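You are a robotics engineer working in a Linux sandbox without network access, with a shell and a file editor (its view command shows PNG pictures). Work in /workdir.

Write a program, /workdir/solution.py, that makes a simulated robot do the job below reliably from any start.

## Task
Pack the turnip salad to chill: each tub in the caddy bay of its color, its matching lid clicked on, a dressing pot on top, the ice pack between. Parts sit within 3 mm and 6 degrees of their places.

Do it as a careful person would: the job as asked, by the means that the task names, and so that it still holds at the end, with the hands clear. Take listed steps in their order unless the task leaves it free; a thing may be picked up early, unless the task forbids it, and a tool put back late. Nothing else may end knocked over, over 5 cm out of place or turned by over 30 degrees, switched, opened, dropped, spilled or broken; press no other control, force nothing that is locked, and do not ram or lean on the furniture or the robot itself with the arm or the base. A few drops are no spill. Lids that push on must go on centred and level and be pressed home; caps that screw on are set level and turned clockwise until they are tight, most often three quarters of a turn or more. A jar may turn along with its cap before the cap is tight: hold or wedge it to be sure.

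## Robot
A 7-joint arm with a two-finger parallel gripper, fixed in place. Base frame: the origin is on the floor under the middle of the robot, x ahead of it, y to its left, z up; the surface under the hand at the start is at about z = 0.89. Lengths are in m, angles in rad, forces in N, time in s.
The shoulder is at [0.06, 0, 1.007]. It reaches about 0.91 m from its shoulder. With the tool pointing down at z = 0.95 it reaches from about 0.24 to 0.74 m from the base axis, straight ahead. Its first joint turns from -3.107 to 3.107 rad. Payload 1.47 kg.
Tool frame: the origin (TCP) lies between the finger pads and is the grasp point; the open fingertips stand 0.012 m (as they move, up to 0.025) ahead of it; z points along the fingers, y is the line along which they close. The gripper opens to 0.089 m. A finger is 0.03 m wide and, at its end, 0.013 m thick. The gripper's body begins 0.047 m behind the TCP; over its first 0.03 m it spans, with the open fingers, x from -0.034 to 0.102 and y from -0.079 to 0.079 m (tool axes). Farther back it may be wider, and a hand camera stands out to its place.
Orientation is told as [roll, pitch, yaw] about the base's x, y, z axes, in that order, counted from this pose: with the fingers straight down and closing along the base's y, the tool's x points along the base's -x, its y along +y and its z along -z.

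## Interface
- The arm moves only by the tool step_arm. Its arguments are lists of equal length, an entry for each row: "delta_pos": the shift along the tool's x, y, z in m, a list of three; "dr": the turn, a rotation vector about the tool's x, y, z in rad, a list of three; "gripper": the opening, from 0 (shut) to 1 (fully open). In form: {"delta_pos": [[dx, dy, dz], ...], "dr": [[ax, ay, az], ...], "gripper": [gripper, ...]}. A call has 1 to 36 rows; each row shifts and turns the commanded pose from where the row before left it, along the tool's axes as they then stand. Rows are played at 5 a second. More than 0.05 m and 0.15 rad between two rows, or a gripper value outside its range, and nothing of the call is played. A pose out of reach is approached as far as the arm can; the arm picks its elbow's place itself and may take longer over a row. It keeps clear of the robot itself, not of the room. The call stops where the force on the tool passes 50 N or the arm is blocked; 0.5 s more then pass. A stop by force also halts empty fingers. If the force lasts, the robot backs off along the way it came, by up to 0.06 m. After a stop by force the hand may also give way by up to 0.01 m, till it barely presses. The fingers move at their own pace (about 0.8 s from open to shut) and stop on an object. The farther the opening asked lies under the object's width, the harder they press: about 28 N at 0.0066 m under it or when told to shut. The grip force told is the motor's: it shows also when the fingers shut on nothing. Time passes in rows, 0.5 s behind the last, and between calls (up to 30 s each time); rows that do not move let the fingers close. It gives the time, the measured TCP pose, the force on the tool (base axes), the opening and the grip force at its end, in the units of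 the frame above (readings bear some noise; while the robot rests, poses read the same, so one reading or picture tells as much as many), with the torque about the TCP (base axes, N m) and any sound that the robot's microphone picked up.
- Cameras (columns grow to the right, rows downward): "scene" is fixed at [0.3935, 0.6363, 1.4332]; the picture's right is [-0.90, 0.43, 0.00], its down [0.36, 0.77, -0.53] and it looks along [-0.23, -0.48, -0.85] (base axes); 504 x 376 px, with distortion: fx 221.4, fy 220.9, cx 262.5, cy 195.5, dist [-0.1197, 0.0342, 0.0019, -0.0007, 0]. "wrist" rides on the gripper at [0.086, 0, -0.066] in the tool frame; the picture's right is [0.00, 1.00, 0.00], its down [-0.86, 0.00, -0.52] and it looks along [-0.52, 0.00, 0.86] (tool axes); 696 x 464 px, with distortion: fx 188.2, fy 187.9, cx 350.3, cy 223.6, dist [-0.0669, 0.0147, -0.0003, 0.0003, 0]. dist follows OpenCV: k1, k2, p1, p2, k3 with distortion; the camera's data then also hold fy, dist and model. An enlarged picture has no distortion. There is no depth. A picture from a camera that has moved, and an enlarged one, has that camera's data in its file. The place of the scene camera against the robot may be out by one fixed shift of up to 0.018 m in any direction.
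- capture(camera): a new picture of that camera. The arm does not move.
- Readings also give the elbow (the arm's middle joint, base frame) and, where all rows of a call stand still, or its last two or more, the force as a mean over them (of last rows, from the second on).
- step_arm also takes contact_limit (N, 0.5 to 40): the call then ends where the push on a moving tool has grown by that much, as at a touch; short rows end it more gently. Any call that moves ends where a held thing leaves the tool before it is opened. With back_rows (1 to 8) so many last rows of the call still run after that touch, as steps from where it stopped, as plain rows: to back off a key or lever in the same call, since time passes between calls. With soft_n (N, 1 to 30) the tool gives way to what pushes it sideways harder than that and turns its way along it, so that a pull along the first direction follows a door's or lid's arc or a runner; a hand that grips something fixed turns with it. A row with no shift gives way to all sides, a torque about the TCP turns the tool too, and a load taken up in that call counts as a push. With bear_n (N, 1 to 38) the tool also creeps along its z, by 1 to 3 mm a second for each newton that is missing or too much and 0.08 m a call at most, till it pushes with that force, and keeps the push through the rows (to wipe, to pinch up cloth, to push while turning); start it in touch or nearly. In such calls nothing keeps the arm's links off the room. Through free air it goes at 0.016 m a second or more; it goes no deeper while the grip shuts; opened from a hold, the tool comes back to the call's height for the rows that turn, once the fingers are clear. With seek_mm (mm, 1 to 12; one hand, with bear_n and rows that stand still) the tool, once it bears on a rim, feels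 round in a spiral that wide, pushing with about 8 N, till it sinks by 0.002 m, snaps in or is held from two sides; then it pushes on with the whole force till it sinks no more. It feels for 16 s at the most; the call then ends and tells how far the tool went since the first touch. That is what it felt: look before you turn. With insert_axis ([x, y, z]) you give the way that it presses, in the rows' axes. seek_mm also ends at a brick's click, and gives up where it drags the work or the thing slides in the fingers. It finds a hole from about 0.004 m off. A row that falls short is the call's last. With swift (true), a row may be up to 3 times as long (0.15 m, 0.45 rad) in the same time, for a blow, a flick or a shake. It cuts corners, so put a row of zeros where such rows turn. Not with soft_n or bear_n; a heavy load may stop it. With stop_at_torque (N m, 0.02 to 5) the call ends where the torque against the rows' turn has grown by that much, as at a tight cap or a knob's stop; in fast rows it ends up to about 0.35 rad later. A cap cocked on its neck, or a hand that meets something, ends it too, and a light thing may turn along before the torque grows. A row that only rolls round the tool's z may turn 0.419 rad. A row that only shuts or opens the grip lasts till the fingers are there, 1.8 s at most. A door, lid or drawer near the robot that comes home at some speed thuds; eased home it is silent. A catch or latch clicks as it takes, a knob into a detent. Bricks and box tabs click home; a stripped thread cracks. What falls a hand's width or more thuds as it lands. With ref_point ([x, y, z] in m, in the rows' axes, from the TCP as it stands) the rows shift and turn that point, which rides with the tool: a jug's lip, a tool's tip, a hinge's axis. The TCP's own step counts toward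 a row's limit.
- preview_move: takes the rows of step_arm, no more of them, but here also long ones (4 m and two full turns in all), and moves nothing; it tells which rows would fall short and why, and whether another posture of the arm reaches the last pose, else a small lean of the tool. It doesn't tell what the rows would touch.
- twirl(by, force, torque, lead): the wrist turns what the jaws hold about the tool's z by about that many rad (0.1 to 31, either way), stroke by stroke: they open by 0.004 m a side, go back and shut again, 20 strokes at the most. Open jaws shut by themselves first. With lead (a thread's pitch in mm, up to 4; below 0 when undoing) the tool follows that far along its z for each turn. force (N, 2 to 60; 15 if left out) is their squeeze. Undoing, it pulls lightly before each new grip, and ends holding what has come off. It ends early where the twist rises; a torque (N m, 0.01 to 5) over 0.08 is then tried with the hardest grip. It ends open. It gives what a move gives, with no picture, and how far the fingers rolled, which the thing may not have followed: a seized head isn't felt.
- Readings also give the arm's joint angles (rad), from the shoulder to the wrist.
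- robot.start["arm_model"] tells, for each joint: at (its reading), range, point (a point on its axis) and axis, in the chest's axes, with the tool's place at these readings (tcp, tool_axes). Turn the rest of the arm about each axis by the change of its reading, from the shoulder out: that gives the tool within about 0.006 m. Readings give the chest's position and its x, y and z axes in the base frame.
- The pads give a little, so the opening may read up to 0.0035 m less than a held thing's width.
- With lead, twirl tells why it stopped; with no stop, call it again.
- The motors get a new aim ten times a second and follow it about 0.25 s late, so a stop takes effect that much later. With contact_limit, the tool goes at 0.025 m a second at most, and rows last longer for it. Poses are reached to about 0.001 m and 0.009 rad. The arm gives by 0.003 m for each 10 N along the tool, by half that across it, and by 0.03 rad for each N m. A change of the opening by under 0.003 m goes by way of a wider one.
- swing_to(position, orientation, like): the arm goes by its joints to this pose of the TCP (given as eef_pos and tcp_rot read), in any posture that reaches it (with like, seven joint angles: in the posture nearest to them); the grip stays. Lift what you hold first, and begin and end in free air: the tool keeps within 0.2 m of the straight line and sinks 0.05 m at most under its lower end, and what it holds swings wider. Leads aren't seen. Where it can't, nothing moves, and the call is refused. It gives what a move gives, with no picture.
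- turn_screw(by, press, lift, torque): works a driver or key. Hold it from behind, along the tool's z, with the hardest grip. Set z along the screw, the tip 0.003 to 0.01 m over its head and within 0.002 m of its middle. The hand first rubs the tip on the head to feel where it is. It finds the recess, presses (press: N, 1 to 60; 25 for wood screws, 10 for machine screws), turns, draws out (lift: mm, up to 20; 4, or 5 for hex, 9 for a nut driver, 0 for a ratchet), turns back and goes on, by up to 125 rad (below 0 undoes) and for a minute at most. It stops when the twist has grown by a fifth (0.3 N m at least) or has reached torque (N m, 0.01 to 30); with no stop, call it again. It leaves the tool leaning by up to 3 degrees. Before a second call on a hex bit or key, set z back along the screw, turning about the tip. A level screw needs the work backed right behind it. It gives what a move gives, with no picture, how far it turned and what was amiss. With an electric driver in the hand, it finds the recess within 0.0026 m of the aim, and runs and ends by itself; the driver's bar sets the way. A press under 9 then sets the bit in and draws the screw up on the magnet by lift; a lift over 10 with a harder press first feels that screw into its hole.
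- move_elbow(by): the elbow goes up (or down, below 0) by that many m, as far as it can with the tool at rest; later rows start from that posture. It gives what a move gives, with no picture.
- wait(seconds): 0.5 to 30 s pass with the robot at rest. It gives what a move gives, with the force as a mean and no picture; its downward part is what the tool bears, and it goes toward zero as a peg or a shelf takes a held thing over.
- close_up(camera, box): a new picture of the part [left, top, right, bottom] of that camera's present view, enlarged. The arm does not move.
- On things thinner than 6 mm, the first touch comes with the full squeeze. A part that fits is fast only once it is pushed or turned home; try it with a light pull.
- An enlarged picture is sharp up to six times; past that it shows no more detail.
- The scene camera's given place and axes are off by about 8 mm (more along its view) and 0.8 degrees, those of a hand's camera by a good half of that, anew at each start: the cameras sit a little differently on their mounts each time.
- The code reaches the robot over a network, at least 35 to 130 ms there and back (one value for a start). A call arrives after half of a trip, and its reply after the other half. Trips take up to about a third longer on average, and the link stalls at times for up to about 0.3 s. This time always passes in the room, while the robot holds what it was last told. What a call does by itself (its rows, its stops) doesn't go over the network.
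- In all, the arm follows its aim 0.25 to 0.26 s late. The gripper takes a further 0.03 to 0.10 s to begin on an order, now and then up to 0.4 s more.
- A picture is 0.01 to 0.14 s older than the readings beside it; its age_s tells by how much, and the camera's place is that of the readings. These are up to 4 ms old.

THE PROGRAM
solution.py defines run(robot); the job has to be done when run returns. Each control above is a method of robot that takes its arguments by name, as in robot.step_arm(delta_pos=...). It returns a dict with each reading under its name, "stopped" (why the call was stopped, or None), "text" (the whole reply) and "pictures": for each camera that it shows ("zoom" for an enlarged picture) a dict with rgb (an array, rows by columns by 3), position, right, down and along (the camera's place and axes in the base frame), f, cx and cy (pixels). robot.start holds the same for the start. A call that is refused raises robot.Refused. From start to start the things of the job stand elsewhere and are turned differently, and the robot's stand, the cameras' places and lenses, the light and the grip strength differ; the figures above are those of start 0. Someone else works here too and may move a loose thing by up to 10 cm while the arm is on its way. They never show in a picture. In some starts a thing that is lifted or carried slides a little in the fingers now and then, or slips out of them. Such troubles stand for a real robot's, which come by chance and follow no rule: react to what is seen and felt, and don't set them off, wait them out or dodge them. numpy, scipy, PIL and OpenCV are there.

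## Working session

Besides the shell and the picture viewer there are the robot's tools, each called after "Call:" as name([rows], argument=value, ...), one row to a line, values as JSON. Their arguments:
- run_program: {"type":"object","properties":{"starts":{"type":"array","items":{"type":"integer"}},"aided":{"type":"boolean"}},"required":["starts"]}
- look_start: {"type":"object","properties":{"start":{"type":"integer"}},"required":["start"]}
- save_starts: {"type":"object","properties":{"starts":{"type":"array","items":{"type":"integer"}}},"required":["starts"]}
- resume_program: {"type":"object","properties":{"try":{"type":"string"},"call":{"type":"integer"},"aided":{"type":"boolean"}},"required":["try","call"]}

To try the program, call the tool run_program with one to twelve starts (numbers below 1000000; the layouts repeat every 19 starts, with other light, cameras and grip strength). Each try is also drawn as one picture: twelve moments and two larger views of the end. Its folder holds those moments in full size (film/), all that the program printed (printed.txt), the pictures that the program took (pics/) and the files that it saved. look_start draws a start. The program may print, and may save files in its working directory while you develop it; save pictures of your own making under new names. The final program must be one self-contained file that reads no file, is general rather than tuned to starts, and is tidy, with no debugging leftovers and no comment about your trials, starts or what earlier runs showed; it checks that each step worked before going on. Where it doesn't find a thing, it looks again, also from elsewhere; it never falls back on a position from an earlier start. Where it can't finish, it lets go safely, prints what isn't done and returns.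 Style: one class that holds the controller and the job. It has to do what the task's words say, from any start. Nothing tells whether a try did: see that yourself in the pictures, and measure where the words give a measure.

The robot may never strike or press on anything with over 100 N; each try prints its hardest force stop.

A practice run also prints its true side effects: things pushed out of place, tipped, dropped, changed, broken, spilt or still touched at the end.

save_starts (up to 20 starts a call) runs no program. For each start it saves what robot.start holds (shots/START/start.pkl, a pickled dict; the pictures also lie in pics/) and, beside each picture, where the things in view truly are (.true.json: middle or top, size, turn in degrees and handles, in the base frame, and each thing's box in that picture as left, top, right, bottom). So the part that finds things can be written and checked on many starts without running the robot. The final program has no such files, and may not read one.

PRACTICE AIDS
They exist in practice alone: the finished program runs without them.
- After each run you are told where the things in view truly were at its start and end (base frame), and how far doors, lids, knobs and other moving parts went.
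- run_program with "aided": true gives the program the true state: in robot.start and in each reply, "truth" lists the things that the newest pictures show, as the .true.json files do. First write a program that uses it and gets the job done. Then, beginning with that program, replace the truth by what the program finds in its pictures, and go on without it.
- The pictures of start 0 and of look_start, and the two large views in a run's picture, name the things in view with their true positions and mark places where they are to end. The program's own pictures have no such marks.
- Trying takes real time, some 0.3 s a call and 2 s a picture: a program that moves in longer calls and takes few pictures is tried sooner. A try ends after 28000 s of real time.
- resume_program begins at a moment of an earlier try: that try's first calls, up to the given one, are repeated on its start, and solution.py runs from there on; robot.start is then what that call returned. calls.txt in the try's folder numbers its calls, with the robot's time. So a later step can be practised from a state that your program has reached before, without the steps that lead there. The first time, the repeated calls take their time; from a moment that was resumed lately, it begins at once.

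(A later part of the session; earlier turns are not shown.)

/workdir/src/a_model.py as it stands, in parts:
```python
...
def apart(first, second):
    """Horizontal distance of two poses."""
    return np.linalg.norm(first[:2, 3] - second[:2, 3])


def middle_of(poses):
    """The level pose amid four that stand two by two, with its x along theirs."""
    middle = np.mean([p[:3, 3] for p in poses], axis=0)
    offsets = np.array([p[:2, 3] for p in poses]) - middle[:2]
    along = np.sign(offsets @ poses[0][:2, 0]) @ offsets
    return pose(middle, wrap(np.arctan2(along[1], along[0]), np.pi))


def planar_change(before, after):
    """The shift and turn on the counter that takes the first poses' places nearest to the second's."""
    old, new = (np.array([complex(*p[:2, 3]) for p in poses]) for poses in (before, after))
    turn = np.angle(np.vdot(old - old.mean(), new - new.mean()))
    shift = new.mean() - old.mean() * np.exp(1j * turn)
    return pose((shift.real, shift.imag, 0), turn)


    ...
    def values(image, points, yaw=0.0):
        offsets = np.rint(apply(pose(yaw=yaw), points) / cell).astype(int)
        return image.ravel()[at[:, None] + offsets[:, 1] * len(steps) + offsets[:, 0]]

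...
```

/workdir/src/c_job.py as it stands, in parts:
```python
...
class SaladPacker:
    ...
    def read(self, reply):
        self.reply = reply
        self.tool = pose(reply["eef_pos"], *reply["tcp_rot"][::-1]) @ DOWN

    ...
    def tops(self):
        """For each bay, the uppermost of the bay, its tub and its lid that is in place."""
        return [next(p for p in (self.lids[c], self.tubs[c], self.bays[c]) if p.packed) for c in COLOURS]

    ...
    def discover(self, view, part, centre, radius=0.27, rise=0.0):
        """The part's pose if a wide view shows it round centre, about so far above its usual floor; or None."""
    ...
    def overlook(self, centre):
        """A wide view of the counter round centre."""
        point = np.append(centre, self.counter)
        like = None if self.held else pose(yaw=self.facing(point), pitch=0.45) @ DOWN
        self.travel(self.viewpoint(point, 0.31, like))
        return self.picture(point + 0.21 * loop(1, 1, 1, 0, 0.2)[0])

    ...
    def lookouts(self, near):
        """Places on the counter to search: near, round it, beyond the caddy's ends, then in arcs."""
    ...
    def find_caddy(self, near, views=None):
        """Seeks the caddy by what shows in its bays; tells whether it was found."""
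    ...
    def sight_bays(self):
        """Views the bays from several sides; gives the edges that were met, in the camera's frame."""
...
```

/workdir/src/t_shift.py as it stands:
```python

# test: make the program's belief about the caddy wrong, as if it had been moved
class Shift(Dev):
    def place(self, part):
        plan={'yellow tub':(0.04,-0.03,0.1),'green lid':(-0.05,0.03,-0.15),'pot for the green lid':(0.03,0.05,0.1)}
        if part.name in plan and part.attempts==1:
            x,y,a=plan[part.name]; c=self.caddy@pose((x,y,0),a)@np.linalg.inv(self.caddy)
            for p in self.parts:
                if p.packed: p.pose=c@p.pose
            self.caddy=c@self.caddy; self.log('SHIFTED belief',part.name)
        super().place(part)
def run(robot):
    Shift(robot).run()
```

```bash
cd /workdir; sed -n 1,420p src/c_job.py
```

```text
# ---------------------------------------------------------------- controller and job

LOOSE = (0.01, 0.01, 0.01, 0.15, 0.15, 0.2)          # doubt about a part that may lie any way
LEVEL = (0.01, 0.01, 3e-4, 1e-4, 1e-4, 0.2)          # doubt about a part that stands on a known floor
PINCHED = (0.003, 0.0005, 0.003, 0.02, 0.05, 0.02)   # doubt about a part between the pads
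HANGING = (1e-4, 1e-4, 0.003, 1e-4, 1e-4, 1e-4)      # doubt about the ice pack, which hangs plumb from them
# Per part: the least template score and the least share of fitting outline that count as seeing it.
CONVINCING = {"bay": (0.6, 0.3), "tub": (0.45, 0.5), "lid": (0.55, 0.5), "pot": (0.6, 0.5), "ice": (0.35, 0.3)}
ATTEMPTS = 6


def new_part(kind, colour, name, base=None):
    """What is known of a part; base is the part that it is to stand on."""
    return SimpleNamespace(kind=kind, colour=colour, name=name, base=base,
                           pose=None, packed=kind == "bay", clicked=False, attempts=0)


class SaladPacker:
    """Moves the arm, keeps track of the parts and packs them. A step that fails raises RuntimeError."""

    def __init__(self, robot):
        self.robot = robot
        self.read(robot.start)
        self.opening = FULL_OPENING
        self.shoulder = np.add(robot.start["chest position"], robot.start["arm_model"]["point"][1])
        self.lens = robot.start["pictures"]["wrist"]
        self.mount = np.linalg.inv(self.tool) @ camera_pose(self.lens)
        self.counter = COUNTER
        self.caddy = None
        self.bays = {c: new_part("bay", c, f"{c} bay") for c in COLOURS}
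        self.tubs = {c: new_part("tub", c, f"{c} tub", self.bays[c]) for c in COLOURS}
        self.lids = {c: new_part("lid", c, f"{c} lid", self.tubs[c]) for c in COLOURS}
        self.pots = {c: new_part("pot", "white", f"pot for the {c} lid", self.lids[c]) for c in COLOURS}
        self.ice = new_part("ice", "mint", "ice pack")
        self.loose = [*self.tubs.values(), *self.lids.values(), *self.pots.values(), self.ice]
        self.parts = [*self.bays.values(), *self.loose]
        self.held = None
        self.grip = None     # the held part's pose in the tool's frame
        self.origin = None   # the tool's pose when it took the held part

    # ------------------------------------------------------------ motion

    def read(self, reply):
        self.reply = reply
        self.tool = pose(reply["eef_pos"], *reply["tcp_rot"][::-1]) @ DOWN

    def play(self, shifts, turns, **options):
        """Plays rows; tells whether they all ran. Raises if the held part has gone."""
        gripper = float(np.clip(self.opening / FULL_OPENING, 0, 1))
        for first in range(0, len(shifts), 36):
            rows = slice(first, first + 36)
            self.read(self.robot.step_arm(
                delta_pos=np.asarray(shifts[rows]).tolist(), dr=np.asarray(turns[rows]).tolist(),
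                gripper=[gripper] * len(shifts[rows]), **options))
            if self.held and self.reply["width"] < JAWS[self.held.kind][0] - 0.008:
                self.lose()
            if self.reply["stopped"] or "out of reach" in self.reply["text"]:
                return False
        return True

    def lose(self):
        """Notes that the held part has fallen onto whatever is below it."""
        part, place = self.held, self.tool @ self.grip
        place = pose(place[:3, 3], yaw_of(place))
        part.pose = raised(place, -max(0, self.headroom(apply(place, skin(part.kind)), 0)))
        self.held = None
        raise RuntimeError(f"the {part.name} slipped out of the fingers")

    def wrist(self, tool):
        """From the shoulder to the wrist's bend."""
        return apply(tool, np.array([0, 0, -WRIST_BACK])) - self.shoulder

    def bearing(self, tool):
        """Where the first joint stands for this pose while the elbow is above the arm."""
        return np.arctan2(*self.wrist(tool)[1::-1])

    def twist(self, tool):
        """About where the last joint stands for this pose."""
        return wrap(self.bearing(tool) - tool_angles(tool)[0] - np.pi)

    def stretch(self, tool):
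        out = self.wrist(tool)
        axial = out @ tool[:3, 2]
        return np.hypot(axial, np.linalg.norm(out - axial * tool[:3, 2]) - WRIST_ASIDE)

    def reachable(self, tool):
        return 0.26 < self.stretch(tool) < STRETCH and abs(self.twist(tool)) < TWIST

    def between(self, start, end, shares):
        """Poses on the straight line, turning the way that keeps the last joint off its stop."""
        first, last = tool_angles(start), tool_angles(end)
        twist = self.twist(start)
        if start is self.tool:
            twist = self.reply["joint angles"][6] + wrap(twist - self.reply["joint angles"][6])
        about = twist - self.twist(end)
        last[0] = first[0] + about + wrap(last[0] - first[0] - about)
        shift = end[:3, 3] - start[:3, 3]
        return [pose(start[:3, 3] + s * shift, *(first + s * (last - first))) @ DOWN for s in shares]

    def glide(self, *legs, pace=0.04, **options):
        """Moves through lists of poses, with a pause behind each list; tells whether nothing stopped it."""
        shifts, turns, start = [], [], self.tool
        for leg in legs:
            for end in leg:
                probes = self.between(start, end, np.linspace(0, 1, 9))
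                turn = sum(np.linalg.norm(turn_between(a, b)) for a, b in zip(probes, probes[1:]))
                count = int(max(np.linalg.norm(end[:3, 3] - start[:3, 3]) / pace, turn / 0.14)) + 1
                poses = self.between(start, end, np.linspace(0, 1, count + 1))
                shifts += [unapply(a, b[:3, 3]) for a, b in zip(poses, poses[1:])]
                turns += [turn_between(a, b) for a, b in zip(poses, poses[1:])]
                start = end
            shifts.append(np.zeros(3))
            turns.append(np.zeros(3))
        return self.play(shifts, turns, **options)

    def shift(self, step, **options):
        """Shifts the commanded pose by a step in the base's axes, without turning."""
        count = int(np.linalg.norm(step) / 0.02) + 1
        return self.play([np.asarray(step) @ self.tool[:3, :3] / count] * count, np.zeros((count, 3)), **options)

    def trim(self, target, tolerance):
        """Corrects what the joints' friction leaves of the way to the target."""
        for _ in range(7):
            error = target[:3, 3] - self.tool[:3, 3]
            if np.linalg.norm(error[:2]) < tolerance and abs(error[2]) < 0.0007:
                return
            self.shift(0.7 * error)

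    def jaws(self, opening):
        self.opening = opening
        self.play(np.zeros((3, 3)), np.zeros((3, 3)))

    def follow(self, end):
        """Goes to a pose, over all that is known to stand in the way."""
        way = self.route(self.tool, end, self.held, self.grip)
        if way is None:
            raise RuntimeError("found no clear way in reach")
        if not self.glide(*way, pace=0.03 if self.held else 0.045):
            reason = self.reply["stopped"] or "out of reach"
            self.jaws(self.opening)
            raise RuntimeError(f"the arm stopped on its way: {reason}")

    def unwind(self):
        """Brings the elbow back above the arm, in free air, once it has drifted aside."""
        if abs(self.reply["joint angles"][0] - self.bearing(self.tool)) < (1.6 if self.held else 0.6):
            return
        free = raised(self.tool, max(0, self.counter + (0.25 if self.held else 0.19) - self.tool[2, 3]))
        while self.stretch(free) > STRETCH - 0.02:
            free = pose(-0.01 * unit(self.wrist(free) * (1, 1, 0))) @ free
        self.follow(free)
        with suppress(self.robot.Refused):
            self.read(self.robot.swing_to(
                position=free[:3, 3].tolist(), orientation=tool_angles(free)[::-1].tolist(),
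                like=[float(self.bearing(free)), 0, 0, 1.7, 0, 1.4, float(self.twist(free))]))

    def travel(self, end):
        self.unwind()
        self.follow(end)

    # ------------------------------------------------------------ planning

    def headroom(self, points, margin, ignore=()):
        """How far the points may sink till they come within margin of the counter or a known part."""
        room = points[:, 2].min() - self.counter - margin
        low, high = points[:, :2].min(axis=0) - 0.11, points[:, :2].max(axis=0) + 0.11
        for part in self.parts:
            if part.pose is None or part is self.held or any(part is other for other in ignore):
                continue
            if np.any(part.pose[:2, 3] < low) or np.any(part.pose[:2, 3] > high):
                continue
            local = unapply(part.pose, points)
            for prism in SOLIDS[part.kind]:
                over = outside(prism, local[:, 0], local[:, 1]) < margin
                if over.any():
                    room = min(room, local[over, 2].min() - prism.high - margin)
        return room

    def hover(self, tool):
        """The pose straight above this one in which the fingers are clear of everything."""
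        return raised(tool, max(0.02, -self.headroom(apply(tool, hand_skin(0.0)), 0.013)))

    def route(self, start, end, part=None, grip=None):
        """Legs up, across and down to end, as low as is clear and as high as the arm reaches; or None."""
        body = hand_skin(round(self.opening, 3))
        if part:
            body = np.vstack([hand_skin(JAWS[part.kind][0]), apply(grip, skin(part.kind))])
        count = int(apart(start, end) / 0.02 + abs(self.twist(start) - self.twist(end)) / 0.2) + 2
        poses = self.between(start, end, np.linspace(0, 1, count))
        floors, ceilings = [], []
        for tool in poses:
            points = apply(tool, body)
            room = min(self.headroom(points, 0.012, [part]), points[:, 2].min() - self.counter - 0.025)
            lifts = (h for h in np.arange(0.16, -0.16, -0.005) if self.stretch(raised(tool, h)) < STRETCH + 0.006)
            floors.append(tool[2, 3] - room)
            ceilings.append(tool[2, 3] + next(lifts, -INF))
        if np.any(np.greater(floors, ceilings)):
            return None
        cruise = max(floors)
        if not part and apart(start, end) > 0.12:
            cruise = max(cruise, self.counter + 0.15)
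        heights = np.minimum(np.maximum(cruise, [tool[2, 3] for tool in poses]), ceilings)
        across = [raised(tool, height - tool[2, 3]) for tool, height in zip(poses, heights)]
        bends = np.flatnonzero(np.abs(np.diff(heights, 2)) > 0.001) + 1
        up = [[across[0]]] if abs(heights[0] - start[2, 3]) > 0.002 else []
        down = [[end]] if abs(heights[-1] - end[2, 3]) > 0.002 else []
        return up + [[across[i] for i in (*bends, -1)]] + down

    def viewpoint(self, point, height, like=None, radius=0.0):
        """A tool pose, turned as little as can be from like, whose camera shows the radius round the point."""
        yaw, pitch, roll = tool_angles(self.tool if like is None else like)
        inward = np.append(unit(self.shoulder[:2] - point[:2]), 0)
        pitches = [pitch] if self.held else [pitch, 0, 0.15, 0.3, 0.45, 0.6]
        body = hand_skin(round(self.reply["width"], 3))
        if self.held:
            body = np.vstack([body, apply(self.grip, skin(self.held.kind))])
        options = itertools.product(np.arange(-12, 12) * np.pi / 12, pitches, np.arange(0, 0.25, 0.02))
        for turn, lean, back in sorted(options, key=lambda o: abs(o[0]) + 2 * abs(o[1] - pitch) + 40 * o[2]):
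            tool = pose(yaw=yaw + turn, pitch=lean, roll=roll if self.held else 0) @ DOWN
            ahead = max(0, radius - height * np.tan(0.25 + lean)) * tool[:3, 0] * (1, 1, 0)
            tool[:3, 3] = point + (0, 0, height) + ahead + back * inward - apply(tool, self.mount[:3, 3])
            if self.reachable(tool):
                tool = raised(tool, max(0, -self.headroom(apply(tool, body), 0.013)))
                if self.reachable(tool):
                    return tool
        raise RuntimeError("found no place to look from")

    def tops(self):
        """For each bay, the uppermost of the bay, its tub and its lid that is in place."""
        return [next(p for p in (self.lids[c], self.tubs[c], self.bays[c]) if p.packed) for c in COLOURS]

    def seat(self, part):
        """The pose that a part has when it is packed."""
        if part.base:
            return raised(part.base.pose, RISE[part.kind])
        middle = middle_of([top.pose for top in self.tops()])
        return raised(middle, self.counter + BAY_FLOOR - middle[2, 3])

    def plan(self, part):
        """The grasp (in the part's frame) that suits both the part's place and its seat best."""
        _, wide, free = JAWS[part.kind]
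        seat, entry = self.seat(part), ENTRY[part.kind]
        turns = np.arange(0, 2 * np.pi, np.pi / 6 if part.kind == "pot" else np.pi)
        options = []
        for cost, grasp in grasps(part.kind):
            pick = part.pose @ grasp
            if not self.reachable(raised(pick, 0.025)):
                continue
            for turn in turns:
                drop = seat @ pose(yaw=turn) @ grasp
                if self.reachable(raised(drop, entry + 0.02)):
                    twists = self.twist(self.tool), self.twist(pick), self.twist(drop)
                    options.append((cost + 0.1 * (np.abs(np.diff(twists)).sum() + abs(twists[1])), grasp, pick, drop))
        options.sort(key=lambda option: option[0])
        for margin in (0.005, 0.002, 0.0):
            for _, grasp, pick, drop in options:
                if (self.headroom(apply(pick, hand_skin(wide)), margin, [part, part.base]) > 0
                        and self.headroom(apply(drop, hand_skin(free)), min(margin, 0.002), [part, part.base]) > 0
                        and self.reachable(self.hover(pick))
                        and self.route(pick, raised(drop, entry + 0.015), part, np.linalg.inv(grasp))):
                    return grasp
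        raise RuntimeError(f"found no free grasp on the {part.name}")

    # ------------------------------------------------------------ seeing

    def picture(self, points):
        """An enlarged picture from the hand camera that shows these points."""
        camera = self.tool @ self.mount
        whole = make_view(self.lens, camera)
        size = np.array(whole.rgb.shape[1::-1])
        pixels = np.clip(project(whole, points), 0, size - 1)
        low, high = pixels.min(axis=0), pixels.max(axis=0)
        half = size / 2 * np.clip(((high - low) / size).max(), 0.22, 1)
        middle = np.clip((low + high) / 2, half, size - half)
        box = [int(v) for v in (*(middle - half), *(middle + half))]
        view = make_view(self.robot.close_up(camera="wrist", box=box)["pictures"]["zoom"], camera)
        view.tool = self.tool
        view.hand = [(self.tool @ pose(centre), prism) for centre, prism in hand_boxes(self.reply["width"])[:-1]]
        return view

    def picture_of(self, kind, place, margin=0.025):
        points = skin(kind)
        return self.picture(apply(place, points + margin * np.sign(points) * (1, 1, 0)))

    def screen(self, view, part):
        """Notes in the view what may stand between the camera and this part."""
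        view.blockers = list(view.hand)
        for other in self.parts:
            place = self.tool @ self.grip if other is self.held else other.pose
            if other is part or place is None:
                continue
            if other.kind == "bay" and (part.kind == "bay" or part.pose is None or apart(place, part.pose) < 0.02):
                continue
            view.blockers += [(place, prism) for prism in SOLIDS[other.kind]]
        return view

    def floors(self, part, place):
        """The heights at which the part can stand at this place, each with a bonus for how likely it is."""
        if part.packed:
            return [(self.counter + BAY_FLOOR if part.kind == "bay" else self.seat(part)[2, 3], 0.1)]
        if part.base:
            stands = [raised(other.pose, RISE[part.kind]) for other in self.parts
                      if other.kind == part.base.kind and other.pose is not None and other is not self.held]
        else:
            stands = [self.seat(part)]
        return ([(stand[2, 3], 0.1) for stand in stands if apart(stand, place) < 0.012]
                or [(self.counter + TRAY_FLOOR, 0.1), (self.counter, 0.0)])

    def measure(self, view, part, guess):
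        """Fits the part near the guess: level on a floor, unless the picture shows otherwise."""
        self.screen(view, part)
        free = fit(view, part.kind, part.colour, guess, LOOSE)
        sunk = free.pose[2, 3] < self.counter - 0.003
        options = [(0 if sunk else free.score - 0.2 * ramp(free.score, 0.3, 0.7), free)]
        beside = [guess @ pose((x, y, 0)) for x, y in itertools.product((-0.002, 0.002), repeat=2)]
        for rough in (guess, free.pose, *beside):
            for floor, bonus in self.floors(part, rough):
                level = fit(view, part.kind, part.colour, standing(view, part.kind, rough, floor), LEVEL, 0.005)
                level.pose = standing(view, part.kind, level.pose, floor)
                options.append((level.score + bonus, level))
            merit, best = max(options, key=lambda option: option[0])
            if merit > 1:
                break
        if part.kind == "pot" and not capped(view, best.pose):
            best.score = 0.0
        return best

    def update(self, view, part):
        """Measures the part where it was last seen; tells whether it is there."""
        result = self.measure(view, part, part.pose)
        if result.score < 0.55 or result.spread > 0.001:
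            return False
        part.pose = result.pose
        return True

    def discover(self, view, part, centre, radius=0.27, rise=0.0):
        """The part's pose if a wide view shows it round centre, about so far above its usual floor; or None."""
        least_rough, least_fit = CONVINCING[part.kind]
        taken = [p.pose for p in self.loose if part.kind == "pot" and p is not part and p.pose is not None]
        floor = rise + (self.floors(part, None)[0][0] if part.packed else self.counter + TRAY_FLOOR)
        found = []
        for rough, guess in spot(view, part.kind, part.colour, centre, radius, floor):
            if rough > least_rough and all(apart(guess, other) > 0.025 for other in taken):
                result = self.measure(view, part, guess)
                if result.score > least_fit and result.spread < 0.005:
                    found.append((result.score + rough, result.pose))
        return max(found, key=lambda find: find[0])[1] if found else None

    def overlook(self, centre):
        """A wide view of the counter round centre."""
        point = np.append(centre, self.counter)
        like = None if self.held else pose(yaw=self.facing(point), pitch=0.45) @ DOWN
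        self.travel(self.viewpoint(point, 0.31, like))
        return self.picture(point + 0.21 * loop(1, 1, 1, 0, 0.2)[0])

    def facing(self, point):
        """The yaw that has the camera on the hand's far side, and square to the caddy once that is known."""
        out = point - self.shoulder
        yaw = np.arctan2(out[1], out[0]) + np.pi
        return yaw if self.caddy is None else yaw + wrap(yaw_of(self.caddy) + np.pi / 2 - yaw, np.pi)

    def lookouts(self, near):
        """Places on the counter to search: near, round it, beyond the caddy's ends, then in arcs."""
        yield near
        if self.caddy is not None:
            for along in (-0.3, 0.3):
                yield apply(self.caddy, np.array([along, 0, 0]))[:2]
        for angle in np.arange(3) * 2 * np.pi / 3:
            yield near + 0.09 * np.array([np.cos(angle), np.sin(angle)])
        out = (near if self.caddy is None else self.caddy[:2, 3]) - self.shoulder[:2]
        for distance in (0.62, 0.45):
            for turn in (0.75, -0.6, 0.35, -0.25, 1.15, -1.0):
                angle = np.clip(np.arctan2(out[1], out[0]) + turn, -1.2, 1.9)
                yield self.shoulder[:2] + distance * np.array([np.cos(angle), np.sin(angle)])

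    def look_at(self, part, like=None):
        """Measures the part from above; tells whether it is where it was last seen."""
        rim = OUTLINES[part.kind][0]
        self.travel(self.viewpoint(apply(part.pose, np.array([0, 0, rim.z])), 0.16, like, 0 if self.held else rim.a))
        return self.update(self.picture_of(part.kind, part.pose), part)

    def locate(self, part, like=None):
        """Measures the part from above, and searches for it if it is not where it was."""
        if part.pose is not None and self.look_at(part, like):
            return
        if part.packed:
            if self.find_caddy(self.caddy[:2, 3], 2) and self.look_at(part, like):
                return
            if part.kind == "bay" or part.clicked:
                raise RuntimeError(f"the {part.name} can't be made out")
            part.packed = False
        last = part.pose
        for centre in self.lookouts((self.caddy if last is None else last)[:2, 3]):
            view = self.overlook(centre)
            for rise in (0, 0.025, 0.05):
                part.pose = self.discover(view, part, centre, rise=rise)
                if part.pose is not None:
                    break
            if part.pose is not None and self.look_at(part, like):
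                return
            part.pose = last
        raise RuntimeError(f"the {part.name} is nowhere to be seen")

    # ------------------------------------------------------------ getting to know the counter

    def caddy_hint(self):
        """About where the scene camera shows the bays; below the hand if it shows none."""
        scene = self.robot.start["pictures"]["scene"]
        view, here = make_view(scene, camera_pose(scene)), self.tool[:2, 3]
        spots = [spot(view, "bay", colour, here, 0.6, self.counter + BAY_FLOOR) for colour in COLOURS]
        hints = [found[0][1][:2, 3] for found in spots if found and found[0][0] > 0.5]
        return np.median(hints, axis=0) if hints else here

    def find_caddy(self, near, views=None):
        """Seeks the caddy by what shows in its bays; tells whether it was found."""
        for centre in itertools.islice(self.lookouts(near), views):
            for radius in (0.27, 0.15):
                view = self.overlook(centre)
                seen = [self.discover(view, top, centre, radius) for top in self.tops()]
```

```bash
cd /workdir; sed -n 421,900p src/c_job.py
```

```text
                seen = [place for place in seen if place is not None]
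                if len(seen) == 4 and all(0.07 < apart(place, middle_of(seen)) < 0.09 for place in seen):
                    self.note_caddy(seen)
                    return True
                if not seen:
                    break
                centre = np.median([place[:2, 3] for place in seen], axis=0)
        return False

    def note_caddy(self, seen):
        """Takes in where the tops of the four bays were seen; all that is packed follows them."""
        if self.caddy is None:
            for bay, place in zip(self.bays.values(), seen):
                bay.pose = place
        change = planar_change([top.pose for top in self.tops()], seen)
        for part in self.parts:
            if part.packed:
                part.pose = change @ part.pose
        self.caddy = middle_of([bay.pose for bay in self.bays.values()])

    def sight_bays(self):
        """Views the bays from several sides; gives the edges that were met, in the camera's frame."""
        middle, sights = self.caddy[:3, 3], []
        for turn, pitch in ((0, 0.5), (1.6, 0.0), (0, -0.1), (-1.6, 0.0), (-1.6, 0.5)):
            like = pose(yaw=self.facing(middle) + turn, pitch=pitch) @ DOWN
            self.travel(self.viewpoint(middle, 0.21, like, 0.085))
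            view = self.picture(np.vstack([apply(bay.pose, skin("bay")) for bay in self.bays.values()]))
            for index, bay in enumerate(self.bays.values()):
                doubt = (0.01, 0.01, 0.005, 0.02, 0.02, 0.1)
                result = fit(self.screen(view, bay), "bay", bay.colour, bay.pose, doubt, 0.012)
                edges = find_edges(view, "bay", bay.colour, result.pose, 0.001)
                if result.score > 0.45 and edges:
                    sights.append(SimpleNamespace(
                        index=index, tool=view.tool, points=edges.points[edges.found],
                        met=unapply(view.camera, edges.met[edges.found]),
                        across=edges.across[edges.found] @ view.camera[:3, :3]))
        return sights

    def calibrate(self):
        """Solves the camera's mount, the counter's height and the bays' places together."""
        bays, sights = list(self.bays.values()), self.sight_bays()
        if len(sights) < 12:
            raise RuntimeError("the bays did not show well enough to calibrate the camera")

        def places(x):
            """x holds the mount's error (6), the counter's (1), and x, y, yaw and edge bias for each bay."""
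            return [pose((*bay.pose[:2, 3] + row[:2], self.counter + BAY_FLOOR + x[6]), yaw_of(bay.pose) + row[2])
                    for bay, row in zip(bays, x[7:].reshape(4, 4))]

        def errors(x):
            mount, poses = nudged(self.mount, x[:6]), places(x)
            rows = [np.sum((unapply(s.tool @ mount, apply(poses[s.index], s.points)) - s.met) * s.across, axis=1)
                    + x[10 + 4 * s.index] for s in sights]
            return np.append(np.concatenate(rows) / 0.0003, x[:7] / (0.005, 0.005, 0.005, 0.01, 0.01, 0.01, 0.0003))

        solution = least_squares(errors, np.zeros(23), loss="soft_l1", x_scale=0.001)
        if np.percentile(np.abs(solution.fun), 85) > 2:
            raise RuntimeError("the views of the bays do not agree")
        for bay, place in zip(bays, places(solution.x)):
            bay.pose = place
        self.mount = nudged(self.mount, solution.x[:6])
        self.counter += solution.x[6]
        self.caddy = middle_of([bay.pose for bay in bays])

    def survey(self):
        """Looks over the counter till every loose part has been seen."""
        for centre in self.lookouts(self.caddy[:2, 3]):
            view = self.overlook(centre)
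            for part in self.loose:
                if part.pose is None:
                    part.pose = self.discover(view, part, centre)
            if all(part.pose is not None for part in self.loose):
                return

    def prepare(self):
        """Finds everything. The ice pack is the tallest thing in the way, so it gets a close look."""
        if not self.find_caddy(self.caddy_hint() if self.caddy is None else self.caddy[:2, 3]):
            raise RuntimeError("the caddy is nowhere to be seen")
        self.calibrate()
        self.survey()
        self.attempt(self.locate, self.ice)

    # ------------------------------------------------------------ picking and placing

    def pick(self, part):
        width, wide, _ = JAWS[part.kind]
        grasp = self.plan(part)
        target = part.pose @ grasp
        self.travel(self.hover(target))
        check = fit(self.screen(self.picture_of(part.kind, part.pose), part), part.kind, part.colour, part.pose, LEVEL)
        if check.score < 0.5 or apart(check.pose, part.pose) > 0.003:
            raise RuntimeError(f"the {part.name} has moved")
        if not self.glide([raised(target, 0.003)], contact_limit=4):
            self.shift((0, 0, 0.03))
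            raise RuntimeError(f"the fingers met something on their way round the {part.name}")
        self.trim(target, 0.0008)
        self.jaws(0)
        if abs(self.reply["width"] - width) > 0.004:
            self.jaws(wide)
            self.shift((0, 0, 0.03))
            raise RuntimeError(f"the fingers did not close on the {part.name}")
        self.held, self.origin, self.grip = part, self.tool, np.linalg.inv(self.tool) @ part.pose
        self.grip[1, 3] = 0

    def check_grip(self):
        """Measures how the held part lies in the fingers now."""
        part = self.held
        view = self.screen(self.picture_of(part.kind, self.tool @ self.grip, 0.015), part)
        best, doubt = SimpleNamespace(score=0.0), HANGING if part is self.ice else PINCHED
        sways = (0,) if part is self.ice else (0, -1, 1)
        for slide, sink, turn in itertools.product(sways, (0, 0.005, 0.01), sways):
            guess = nudged(self.tool, (0.006 * slide, 0, sink, 0, 0.15 * turn, 0)) @ self.grip
            result = fit(view, part.kind, part.colour, guess, doubt, 0.004, self.tool)
            if result.score > best.score + 0.03:
                best = result
            if best.score > 0.9:
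                break
        if best.score < CONVINCING[part.kind][1]:
            raise RuntimeError(f"the {part.name} can't be made out in the fingers")
        self.grip = np.linalg.inv(self.tool) @ best.pose

    def drop_pose(self, part):
        """The tool pose that puts the held part on its seat with the least turning."""
        seat, grasp, turns = self.seat(part), np.linalg.inv(self.grip), (0, np.pi)
        if part.kind == "pot":
            turns = yaw_of(self.tool @ self.grip) - yaw_of(seat) + np.arange(12) * np.pi / 6
        drops = [seat @ pose(yaw=turn) @ grasp for turn in turns]
        drops.sort(key=lambda drop: abs(self.twist(drop) - self.twist(self.tool)))
        for margin in (0.002, 0.0):
            for drop in drops:
                if (self.reachable(raised(drop, ENTRY[part.kind] + 0.015))
                        and self.headroom(apply(drop, hand_skin(JAWS[part.kind][2])), margin, [part.base]) > 0):
                    return drop
        raise RuntimeError(f"found no free way to set the {part.name} down")

    def place(self, part):
        above = ENTRY[part.kind] + 0.015
        for _ in range(3):
            if part.base:
                self.locate(part.base, self.drop_pose(part))
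                if not part.base.packed:
                    raise RuntimeError(f"the {part.base.name} has left its place")
            self.travel(raised(self.drop_pose(part), above))
            self.check_grip()
            drop = self.drop_pose(part)
            if self.lower(part, drop):
                return self.let_go()
            self.shift((0, 0, max(0.01, drop[2, 3] + above - self.tool[2, 3])))
        raise RuntimeError(f"the {part.name} does not go into its place")

    def lower(self, part, drop):
        """Lowers the held part onto its seat; tells whether it got there."""
        entry = raised(drop, ENTRY[part.kind] + 0.002)
        if not self.glide([entry], contact_limit=3):
            return False
        self.trim(entry, 0.0005)
        if part.kind == "tub":
            near = raised(drop, 0.004)
            if not self.shift(near[:3, 3] - self.tool[:3, 3], contact_limit=3):
                return False
            self.trim(near, 0.0005)
        self.shift((0, 0, drop[2, 3] - 0.006 - self.tool[2, 3]), contact_limit=3)
        if self.tool[2, 3] - drop[2, 3] > (0.006 if part is self.ice else 0.004):
            return False
        return part.kind != "lid" or self.press(part)

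    def press(self, lid):
        """Presses the held lid down till it is heard to click; tells whether it did."""
        for _ in range(10):
            if "snap" in self.reply["text"] or self.reply["wrist_force"][2] > 30:
                break
            self.shift((0, 0, -0.002))
        lid.clicked = "snap" in self.reply["text"]
        self.shift((0, 0, max(0.0, self.reply["wrist_force"][2] - 1) * 0.0003))
        lid.clicked |= "snap" in self.reply["text"]
        return lid.clicked

    def let_go(self):
        part, self.held = self.held, None
        part.pose = self.tool @ self.grip
        self.jaws(JAWS[part.kind][2])
        self.shift(raised(self.hover(self.tool), 0.005)[:3, 3] - self.tool[:3, 3])

    def put_back(self):
        """Sets the held part down where it was taken from, or right here if the arm can't get there."""
        with suppress(RuntimeError, self.robot.Refused):
            self.travel(raised(self.origin, 0.015))
        with suppress(RuntimeError):
            if self.held:
                self.shift((0, 0, self.counter - (self.tool @ self.grip)[2, 3]), contact_limit=3)
                self.let_go()

    # ------------------------------------------------------------ the job

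    def seated(self, part):
        """Whether the part was last seen in its place. A lid must have clicked, and then can't be far off."""
        seat, slack = self.seat(part), 2 if part.clicked else 1
        turned = 0 if part.kind == "pot" else abs(wrap(yaw_of(part.pose) - yaw_of(seat), np.pi))
        return ((part.kind != "lid" or part.clicked) and apart(part.pose, seat) < 0.0025 * slack
                and abs(part.pose[2, 3] - seat[2, 3]) < 0.003 * slack and max(turned, tilt_of(part.pose)) < 0.08)

    def pack(self, part):
        part.attempts += 1
        self.opening = JAWS[part.kind][1]
        if part is self.ice:
            for top in self.tops():
                self.locate(top)
        elif part.attempts > 1:
            self.locate(part.base)
        like = None
        if part.pose is not None:
            with suppress(RuntimeError):
                like = part.pose @ self.plan(part)
        self.locate(part, like)
        if not self.seated(part) and not part.clicked:
            self.pick(part)
            self.place(part)
            self.locate(part)
        part.packed = self.seated(part)
        if not part.packed:
            raise RuntimeError(f"the {part.name} does not sit in its place")
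        print(f"packed the {part.name}")

    def inspect(self):
        """Looks once more at the packed parts that lie loose on top."""
        for part in (*self.pots.values(), self.ice):
            if part.packed:
                self.locate(part)
                part.packed = self.seated(part)

    def next_part(self):
        """The next part to pack, in the job's order; one that failed waits for others, which may be in its way."""
        ready = [part for part in self.loose
                 if not part.packed and part.attempts < ATTEMPTS and (part.base is None or part.base.packed)]
        return min(ready, default=None, key=lambda part: (
            part is self.ice, part.attempts // 3, list(JAWS).index(part.kind), part.attempts))

    def attempt(self, step, *arguments):
        """Runs a step and leaves the hand empty; tells whether the step worked."""
        try:
            step(*arguments)
        except (RuntimeError, self.robot.Refused) as trouble:
            print(trouble)
            if self.held:
                self.put_back()
            return False
        return True

    def withdraw(self):
        if self.caddy is not None:
            self.travel(self.viewpoint(self.caddy[:3, 3], 0.31))

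    def run(self):
        if any(self.attempt(self.prepare) for _ in range(3)):
            while self.next_part():
                self.attempt(self.pack, self.next_part())
                if not self.next_part():
                    self.attempt(self.inspect)
        self.attempt(self.withdraw)
        left = [part.name for part in self.loose if not part.packed]
        print("not packed: " + ", ".join(left) if left else "everything is packed")


def run(robot):
    SaladPacker(robot).run()
```

```bash
cd /workdir; rm -rf src_v4; cp -r src src_v4; python3 - <<'EOF'
p='src/c_job.py'; s=open(p).read()
s=s.replace('''            if part.kind == "bay" or part.clicked:
                raise RuntimeError(f"the {part.name} can't be made out")
''','''            if part.kind == "bay" or part.clicked or self.held:
                raise RuntimeError(f"the {part.name} can't be made out")
''')
old=s[s.index('    def find_caddy('):s.index('    def sight_bays(')]
new='''    def find_caddy(self, near, views=None):
        """Seeks the caddy by what shows in its bays; tells whether it was found."""
        for centre in itertools.islice(self.lookouts(near), views):
            for radius in (0.27, 0.15):
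                view = self.overlook(centre)
                seen = [(top, self.discover(view, top, centre, radius)) for top in self.tops()]
                seen = [(top, place) for top, place in seen if place is not None]
                if not seen:
                    break
                if self.note_caddy(*zip(*seen)):
                    return True
                centre = np.median([place[:2, 3] for _, place in seen], axis=0)
        return False

    def note_caddy(self, tops, places):
        """Takes in where the bays' tops were seen, and moves all that is packed along; tells whether they agree."""
        if self.caddy is None:
            if len(tops) < 4 or not all(0.07 < apart(place, middle_of(places)) < 0.09 for place in places):
                return False
            for bay, place in zip(tops, places):
                bay.pose = place
        change = planar_change([top.pose for top in tops], places)
        if len(tops) < 3 or any(apart(change @ top.pose, place) > 0.01 for top, place in zip(tops, places)):
            return False
        for part in self.parts:
            if part.packed:
                part.pose = change @ part.pose
        self.caddy = middle_of([bay.pose for bay in self.bays.values()])
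        return True

'''
s=s.replace(old,new)
open(p,'w').write(s)
EOF
./build.sh src/t_shift.py; awk 'length>120{print FILENAME": "FNR": "length}' src/a_model.py src/b_hand.py src/c_job.py
```

```text
(no output)
```

Call:
run_program(starts=[6,48], aided=true)

```text
start 6: the program ran to its end; ended at 725 s after 489 calls; force stops 0; side effects: none; picture: runs/018_start6/film.png
truly, at the start (base frame, m): stoneware caddy middle [0.37, 0.288, 0.905], turned -45.0 degrees; red salad tub middle [0.145, 0.448, 0.92], turned -43.0 degrees; dressing pot middle [0.197, 0.36, 0.913], turned -45.0 degrees; yellow salad tub middle [0.117, 0.605, 0.92], turned -44.0 degrees; dressing pot middle [0.231, 0.394, 0.913], turned -45.0 degrees; green salad tub middle [0.21, 0.513, 0.92], turned -45.0 degrees; dressing pot middle [0.264, 0.427, 0.913], turned -45.0 degrees; blue salad tub middle [0.063, 0.53, 0.92], turned 44.0 degrees; dressing pot middle [0.297, 0.46, 0.913], turned -45.0 degrees; ice pack middle [0.513, 0.139, 0.937], turned 49.0 degrees; red tub lid middle [0.72, 0.021, 0.904], turned -42.0 degrees; yellow tub lid middle [0.659, -0.05, 0.904], turned -41.0 degrees; green tub lid middle [0.557, 0.039, 0.904], turned -40.0 degrees; blue tub lid middle [0.619, 0.109, 0.904], turned -39.0 degrees; lid tray middle [0.615, 0.05, 0.896], turned -41.0 degrees
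truly, at the end (base frame, m): stoneware caddy middle [0.385, 0.263, 0.905], turned -33.0 degrees; red salad tub middle [0.372, 0.341, 0.925], turned -33.0 degrees; dressing pot middle [0.373, 0.341, 0.973], turned -66.0 degrees; yellow salad tub middle [0.462, 0.283, 0.925], turned -33.0 degrees; dressing pot middle [0.228, 0.394, 0.913], turned -43.0 degrees; green salad tub middle [0.309, 0.243, 0.934], turned -33.0 degrees; dressing pot middle [0.461, 0.283, 0.973], turned -63.0 degrees; blue salad tub middle [0.401, 0.184, 0.925], turned -32.0 degrees; dressing pot middle [0.401, 0.185, 0.973], turned -75.0 degrees; ice pack middle [0.513, 0.139, 0.937], turned 49.0 degrees; red tub lid middle [0.372, 0.341, 0.954], turned -33.0 degrees; yellow tub lid middle [0.462, 0.283, 0.954], turned -33.0 degrees; green tub lid middle [0.301, 0.231, 0.959], turned -33.0 degrees; blue tub lid middle [0.401, 0.184, 0.954], turned -31.0 degrees; sponge middle [0.658, 0.248, 0.906]; lid tray middle [0.615, 0.05, 0.896], turned -41.0 degrees
truly, parts that move: processor speed dial turns from 0 (shut) to 100 (open) degrees: 0 at the start, 0 to 0 on the way, 0 at the end
found no free grasp on the yellow tub
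the green tub can't be made out
the blue tub can't be made out
the green lid can't be made out
the green lid can't be made out
the green lid can't be made out
the green lid can't be made out
the green lid can't be made out
the green lid can't be made out
the green lid can't be made out
the green lid can't be made out
the green lid can't be made out
the green lid can't be made out
the green lid can't be made out
the green lid can't be made out
not packed: pot for the green lid, ice pack

start 48: the program ran to its end; ended at 545 s after 397 calls; force stops 0; side effects: none; picture: runs/018_start48/film.png
truly, at the start (base frame, m): stoneware caddy middle [0.535, 0.329, 0.905], turned -45.0 degrees; red salad tub middle [0.322, 0.483, 0.92], turned -43.0 degrees; dressing pot middle [0.361, 0.395, 0.913], turned -140.0 degrees; yellow salad tub middle [0.294, 0.641, 0.92], turned -44.0 degrees; dressing pot middle [0.408, 0.429, 0.913], turned -45.0 degrees; green salad tub middle [0.387, 0.548, 0.92], turned -45.0 degrees; dressing pot middle [0.441, 0.462, 0.913], turned -45.0 degrees; blue salad tub middle [0.229, 0.576, 0.92], turned -46.0 degrees; dressing pot middle [0.474, 0.495, 0.913], turned -45.0 degrees; ice pack middle [0.674, 0.205, 0.937], turned 45.0 degrees; red tub lid middle [0.872, 0.071, 0.904], turned -46.0 degrees; yellow tub lid middle [0.805, 0.005, 0.904], turned -45.0 degrees; green tub lid middle [0.71, 0.101, 0.904], turned -44.0 degrees; blue tub lid middle [0.777, 0.167, 0.904], turned -43.0 degrees; tub tray middle [0.331, 0.539, 0.896], turned -45.0 degrees
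truly, at the end (base frame, m): stoneware caddy middle [0.535, 0.329, 0.905], turned -45.0 degrees; red salad tub middle [0.538, 0.41, 0.925], turned -45.0 degrees; dressing pot middle [0.616, 0.332, 0.973], turned -169.0 degrees; yellow salad tub middle [0.616, 0.332, 0.925], turned -44.0 degrees; dressing pot middle [0.538, 0.41, 0.973], turned -42.0 degrees; green salad tub middle [0.456, 0.327, 0.925], turned -45.0 degrees; dressing pot middle [0.456, 0.328, 0.973], turned -43.0 degrees; blue salad tub middle [0.533, 0.249, 0.925], turned -45.0 degrees; dressing pot middle [0.534, 0.249, 0.973], turned -75.0 degrees; ice pack middle [0.535, 0.329, 0.942], turned 135.0 degrees; red tub lid middle [0.538, 0.41, 0.954], turned -45.0 degrees; yellow tub lid middle [0.616, 0.332, 0.954], turned -44.0 degrees; green tub lid middle [0.456, 0.327, 0.954], turned -45.0 degrees; blue tub lid middle [0.533, 0.249, 0.954], turned -45.0 degrees; lid tray middle [0.769, 0.109, 0.896], turned -45.0 degrees; sponge middle [0.834, 0.283, 0.906]
truly, parts that move: processor speed dial turns from 0 (shut) to 100 (open) degrees: 0 at the start, 0 to 0 on the way, 0 at the end
the red tub slipped out of the fingers
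found no free grasp on the green tub
the ice pack slipped out of the fingers
everything is packed
```

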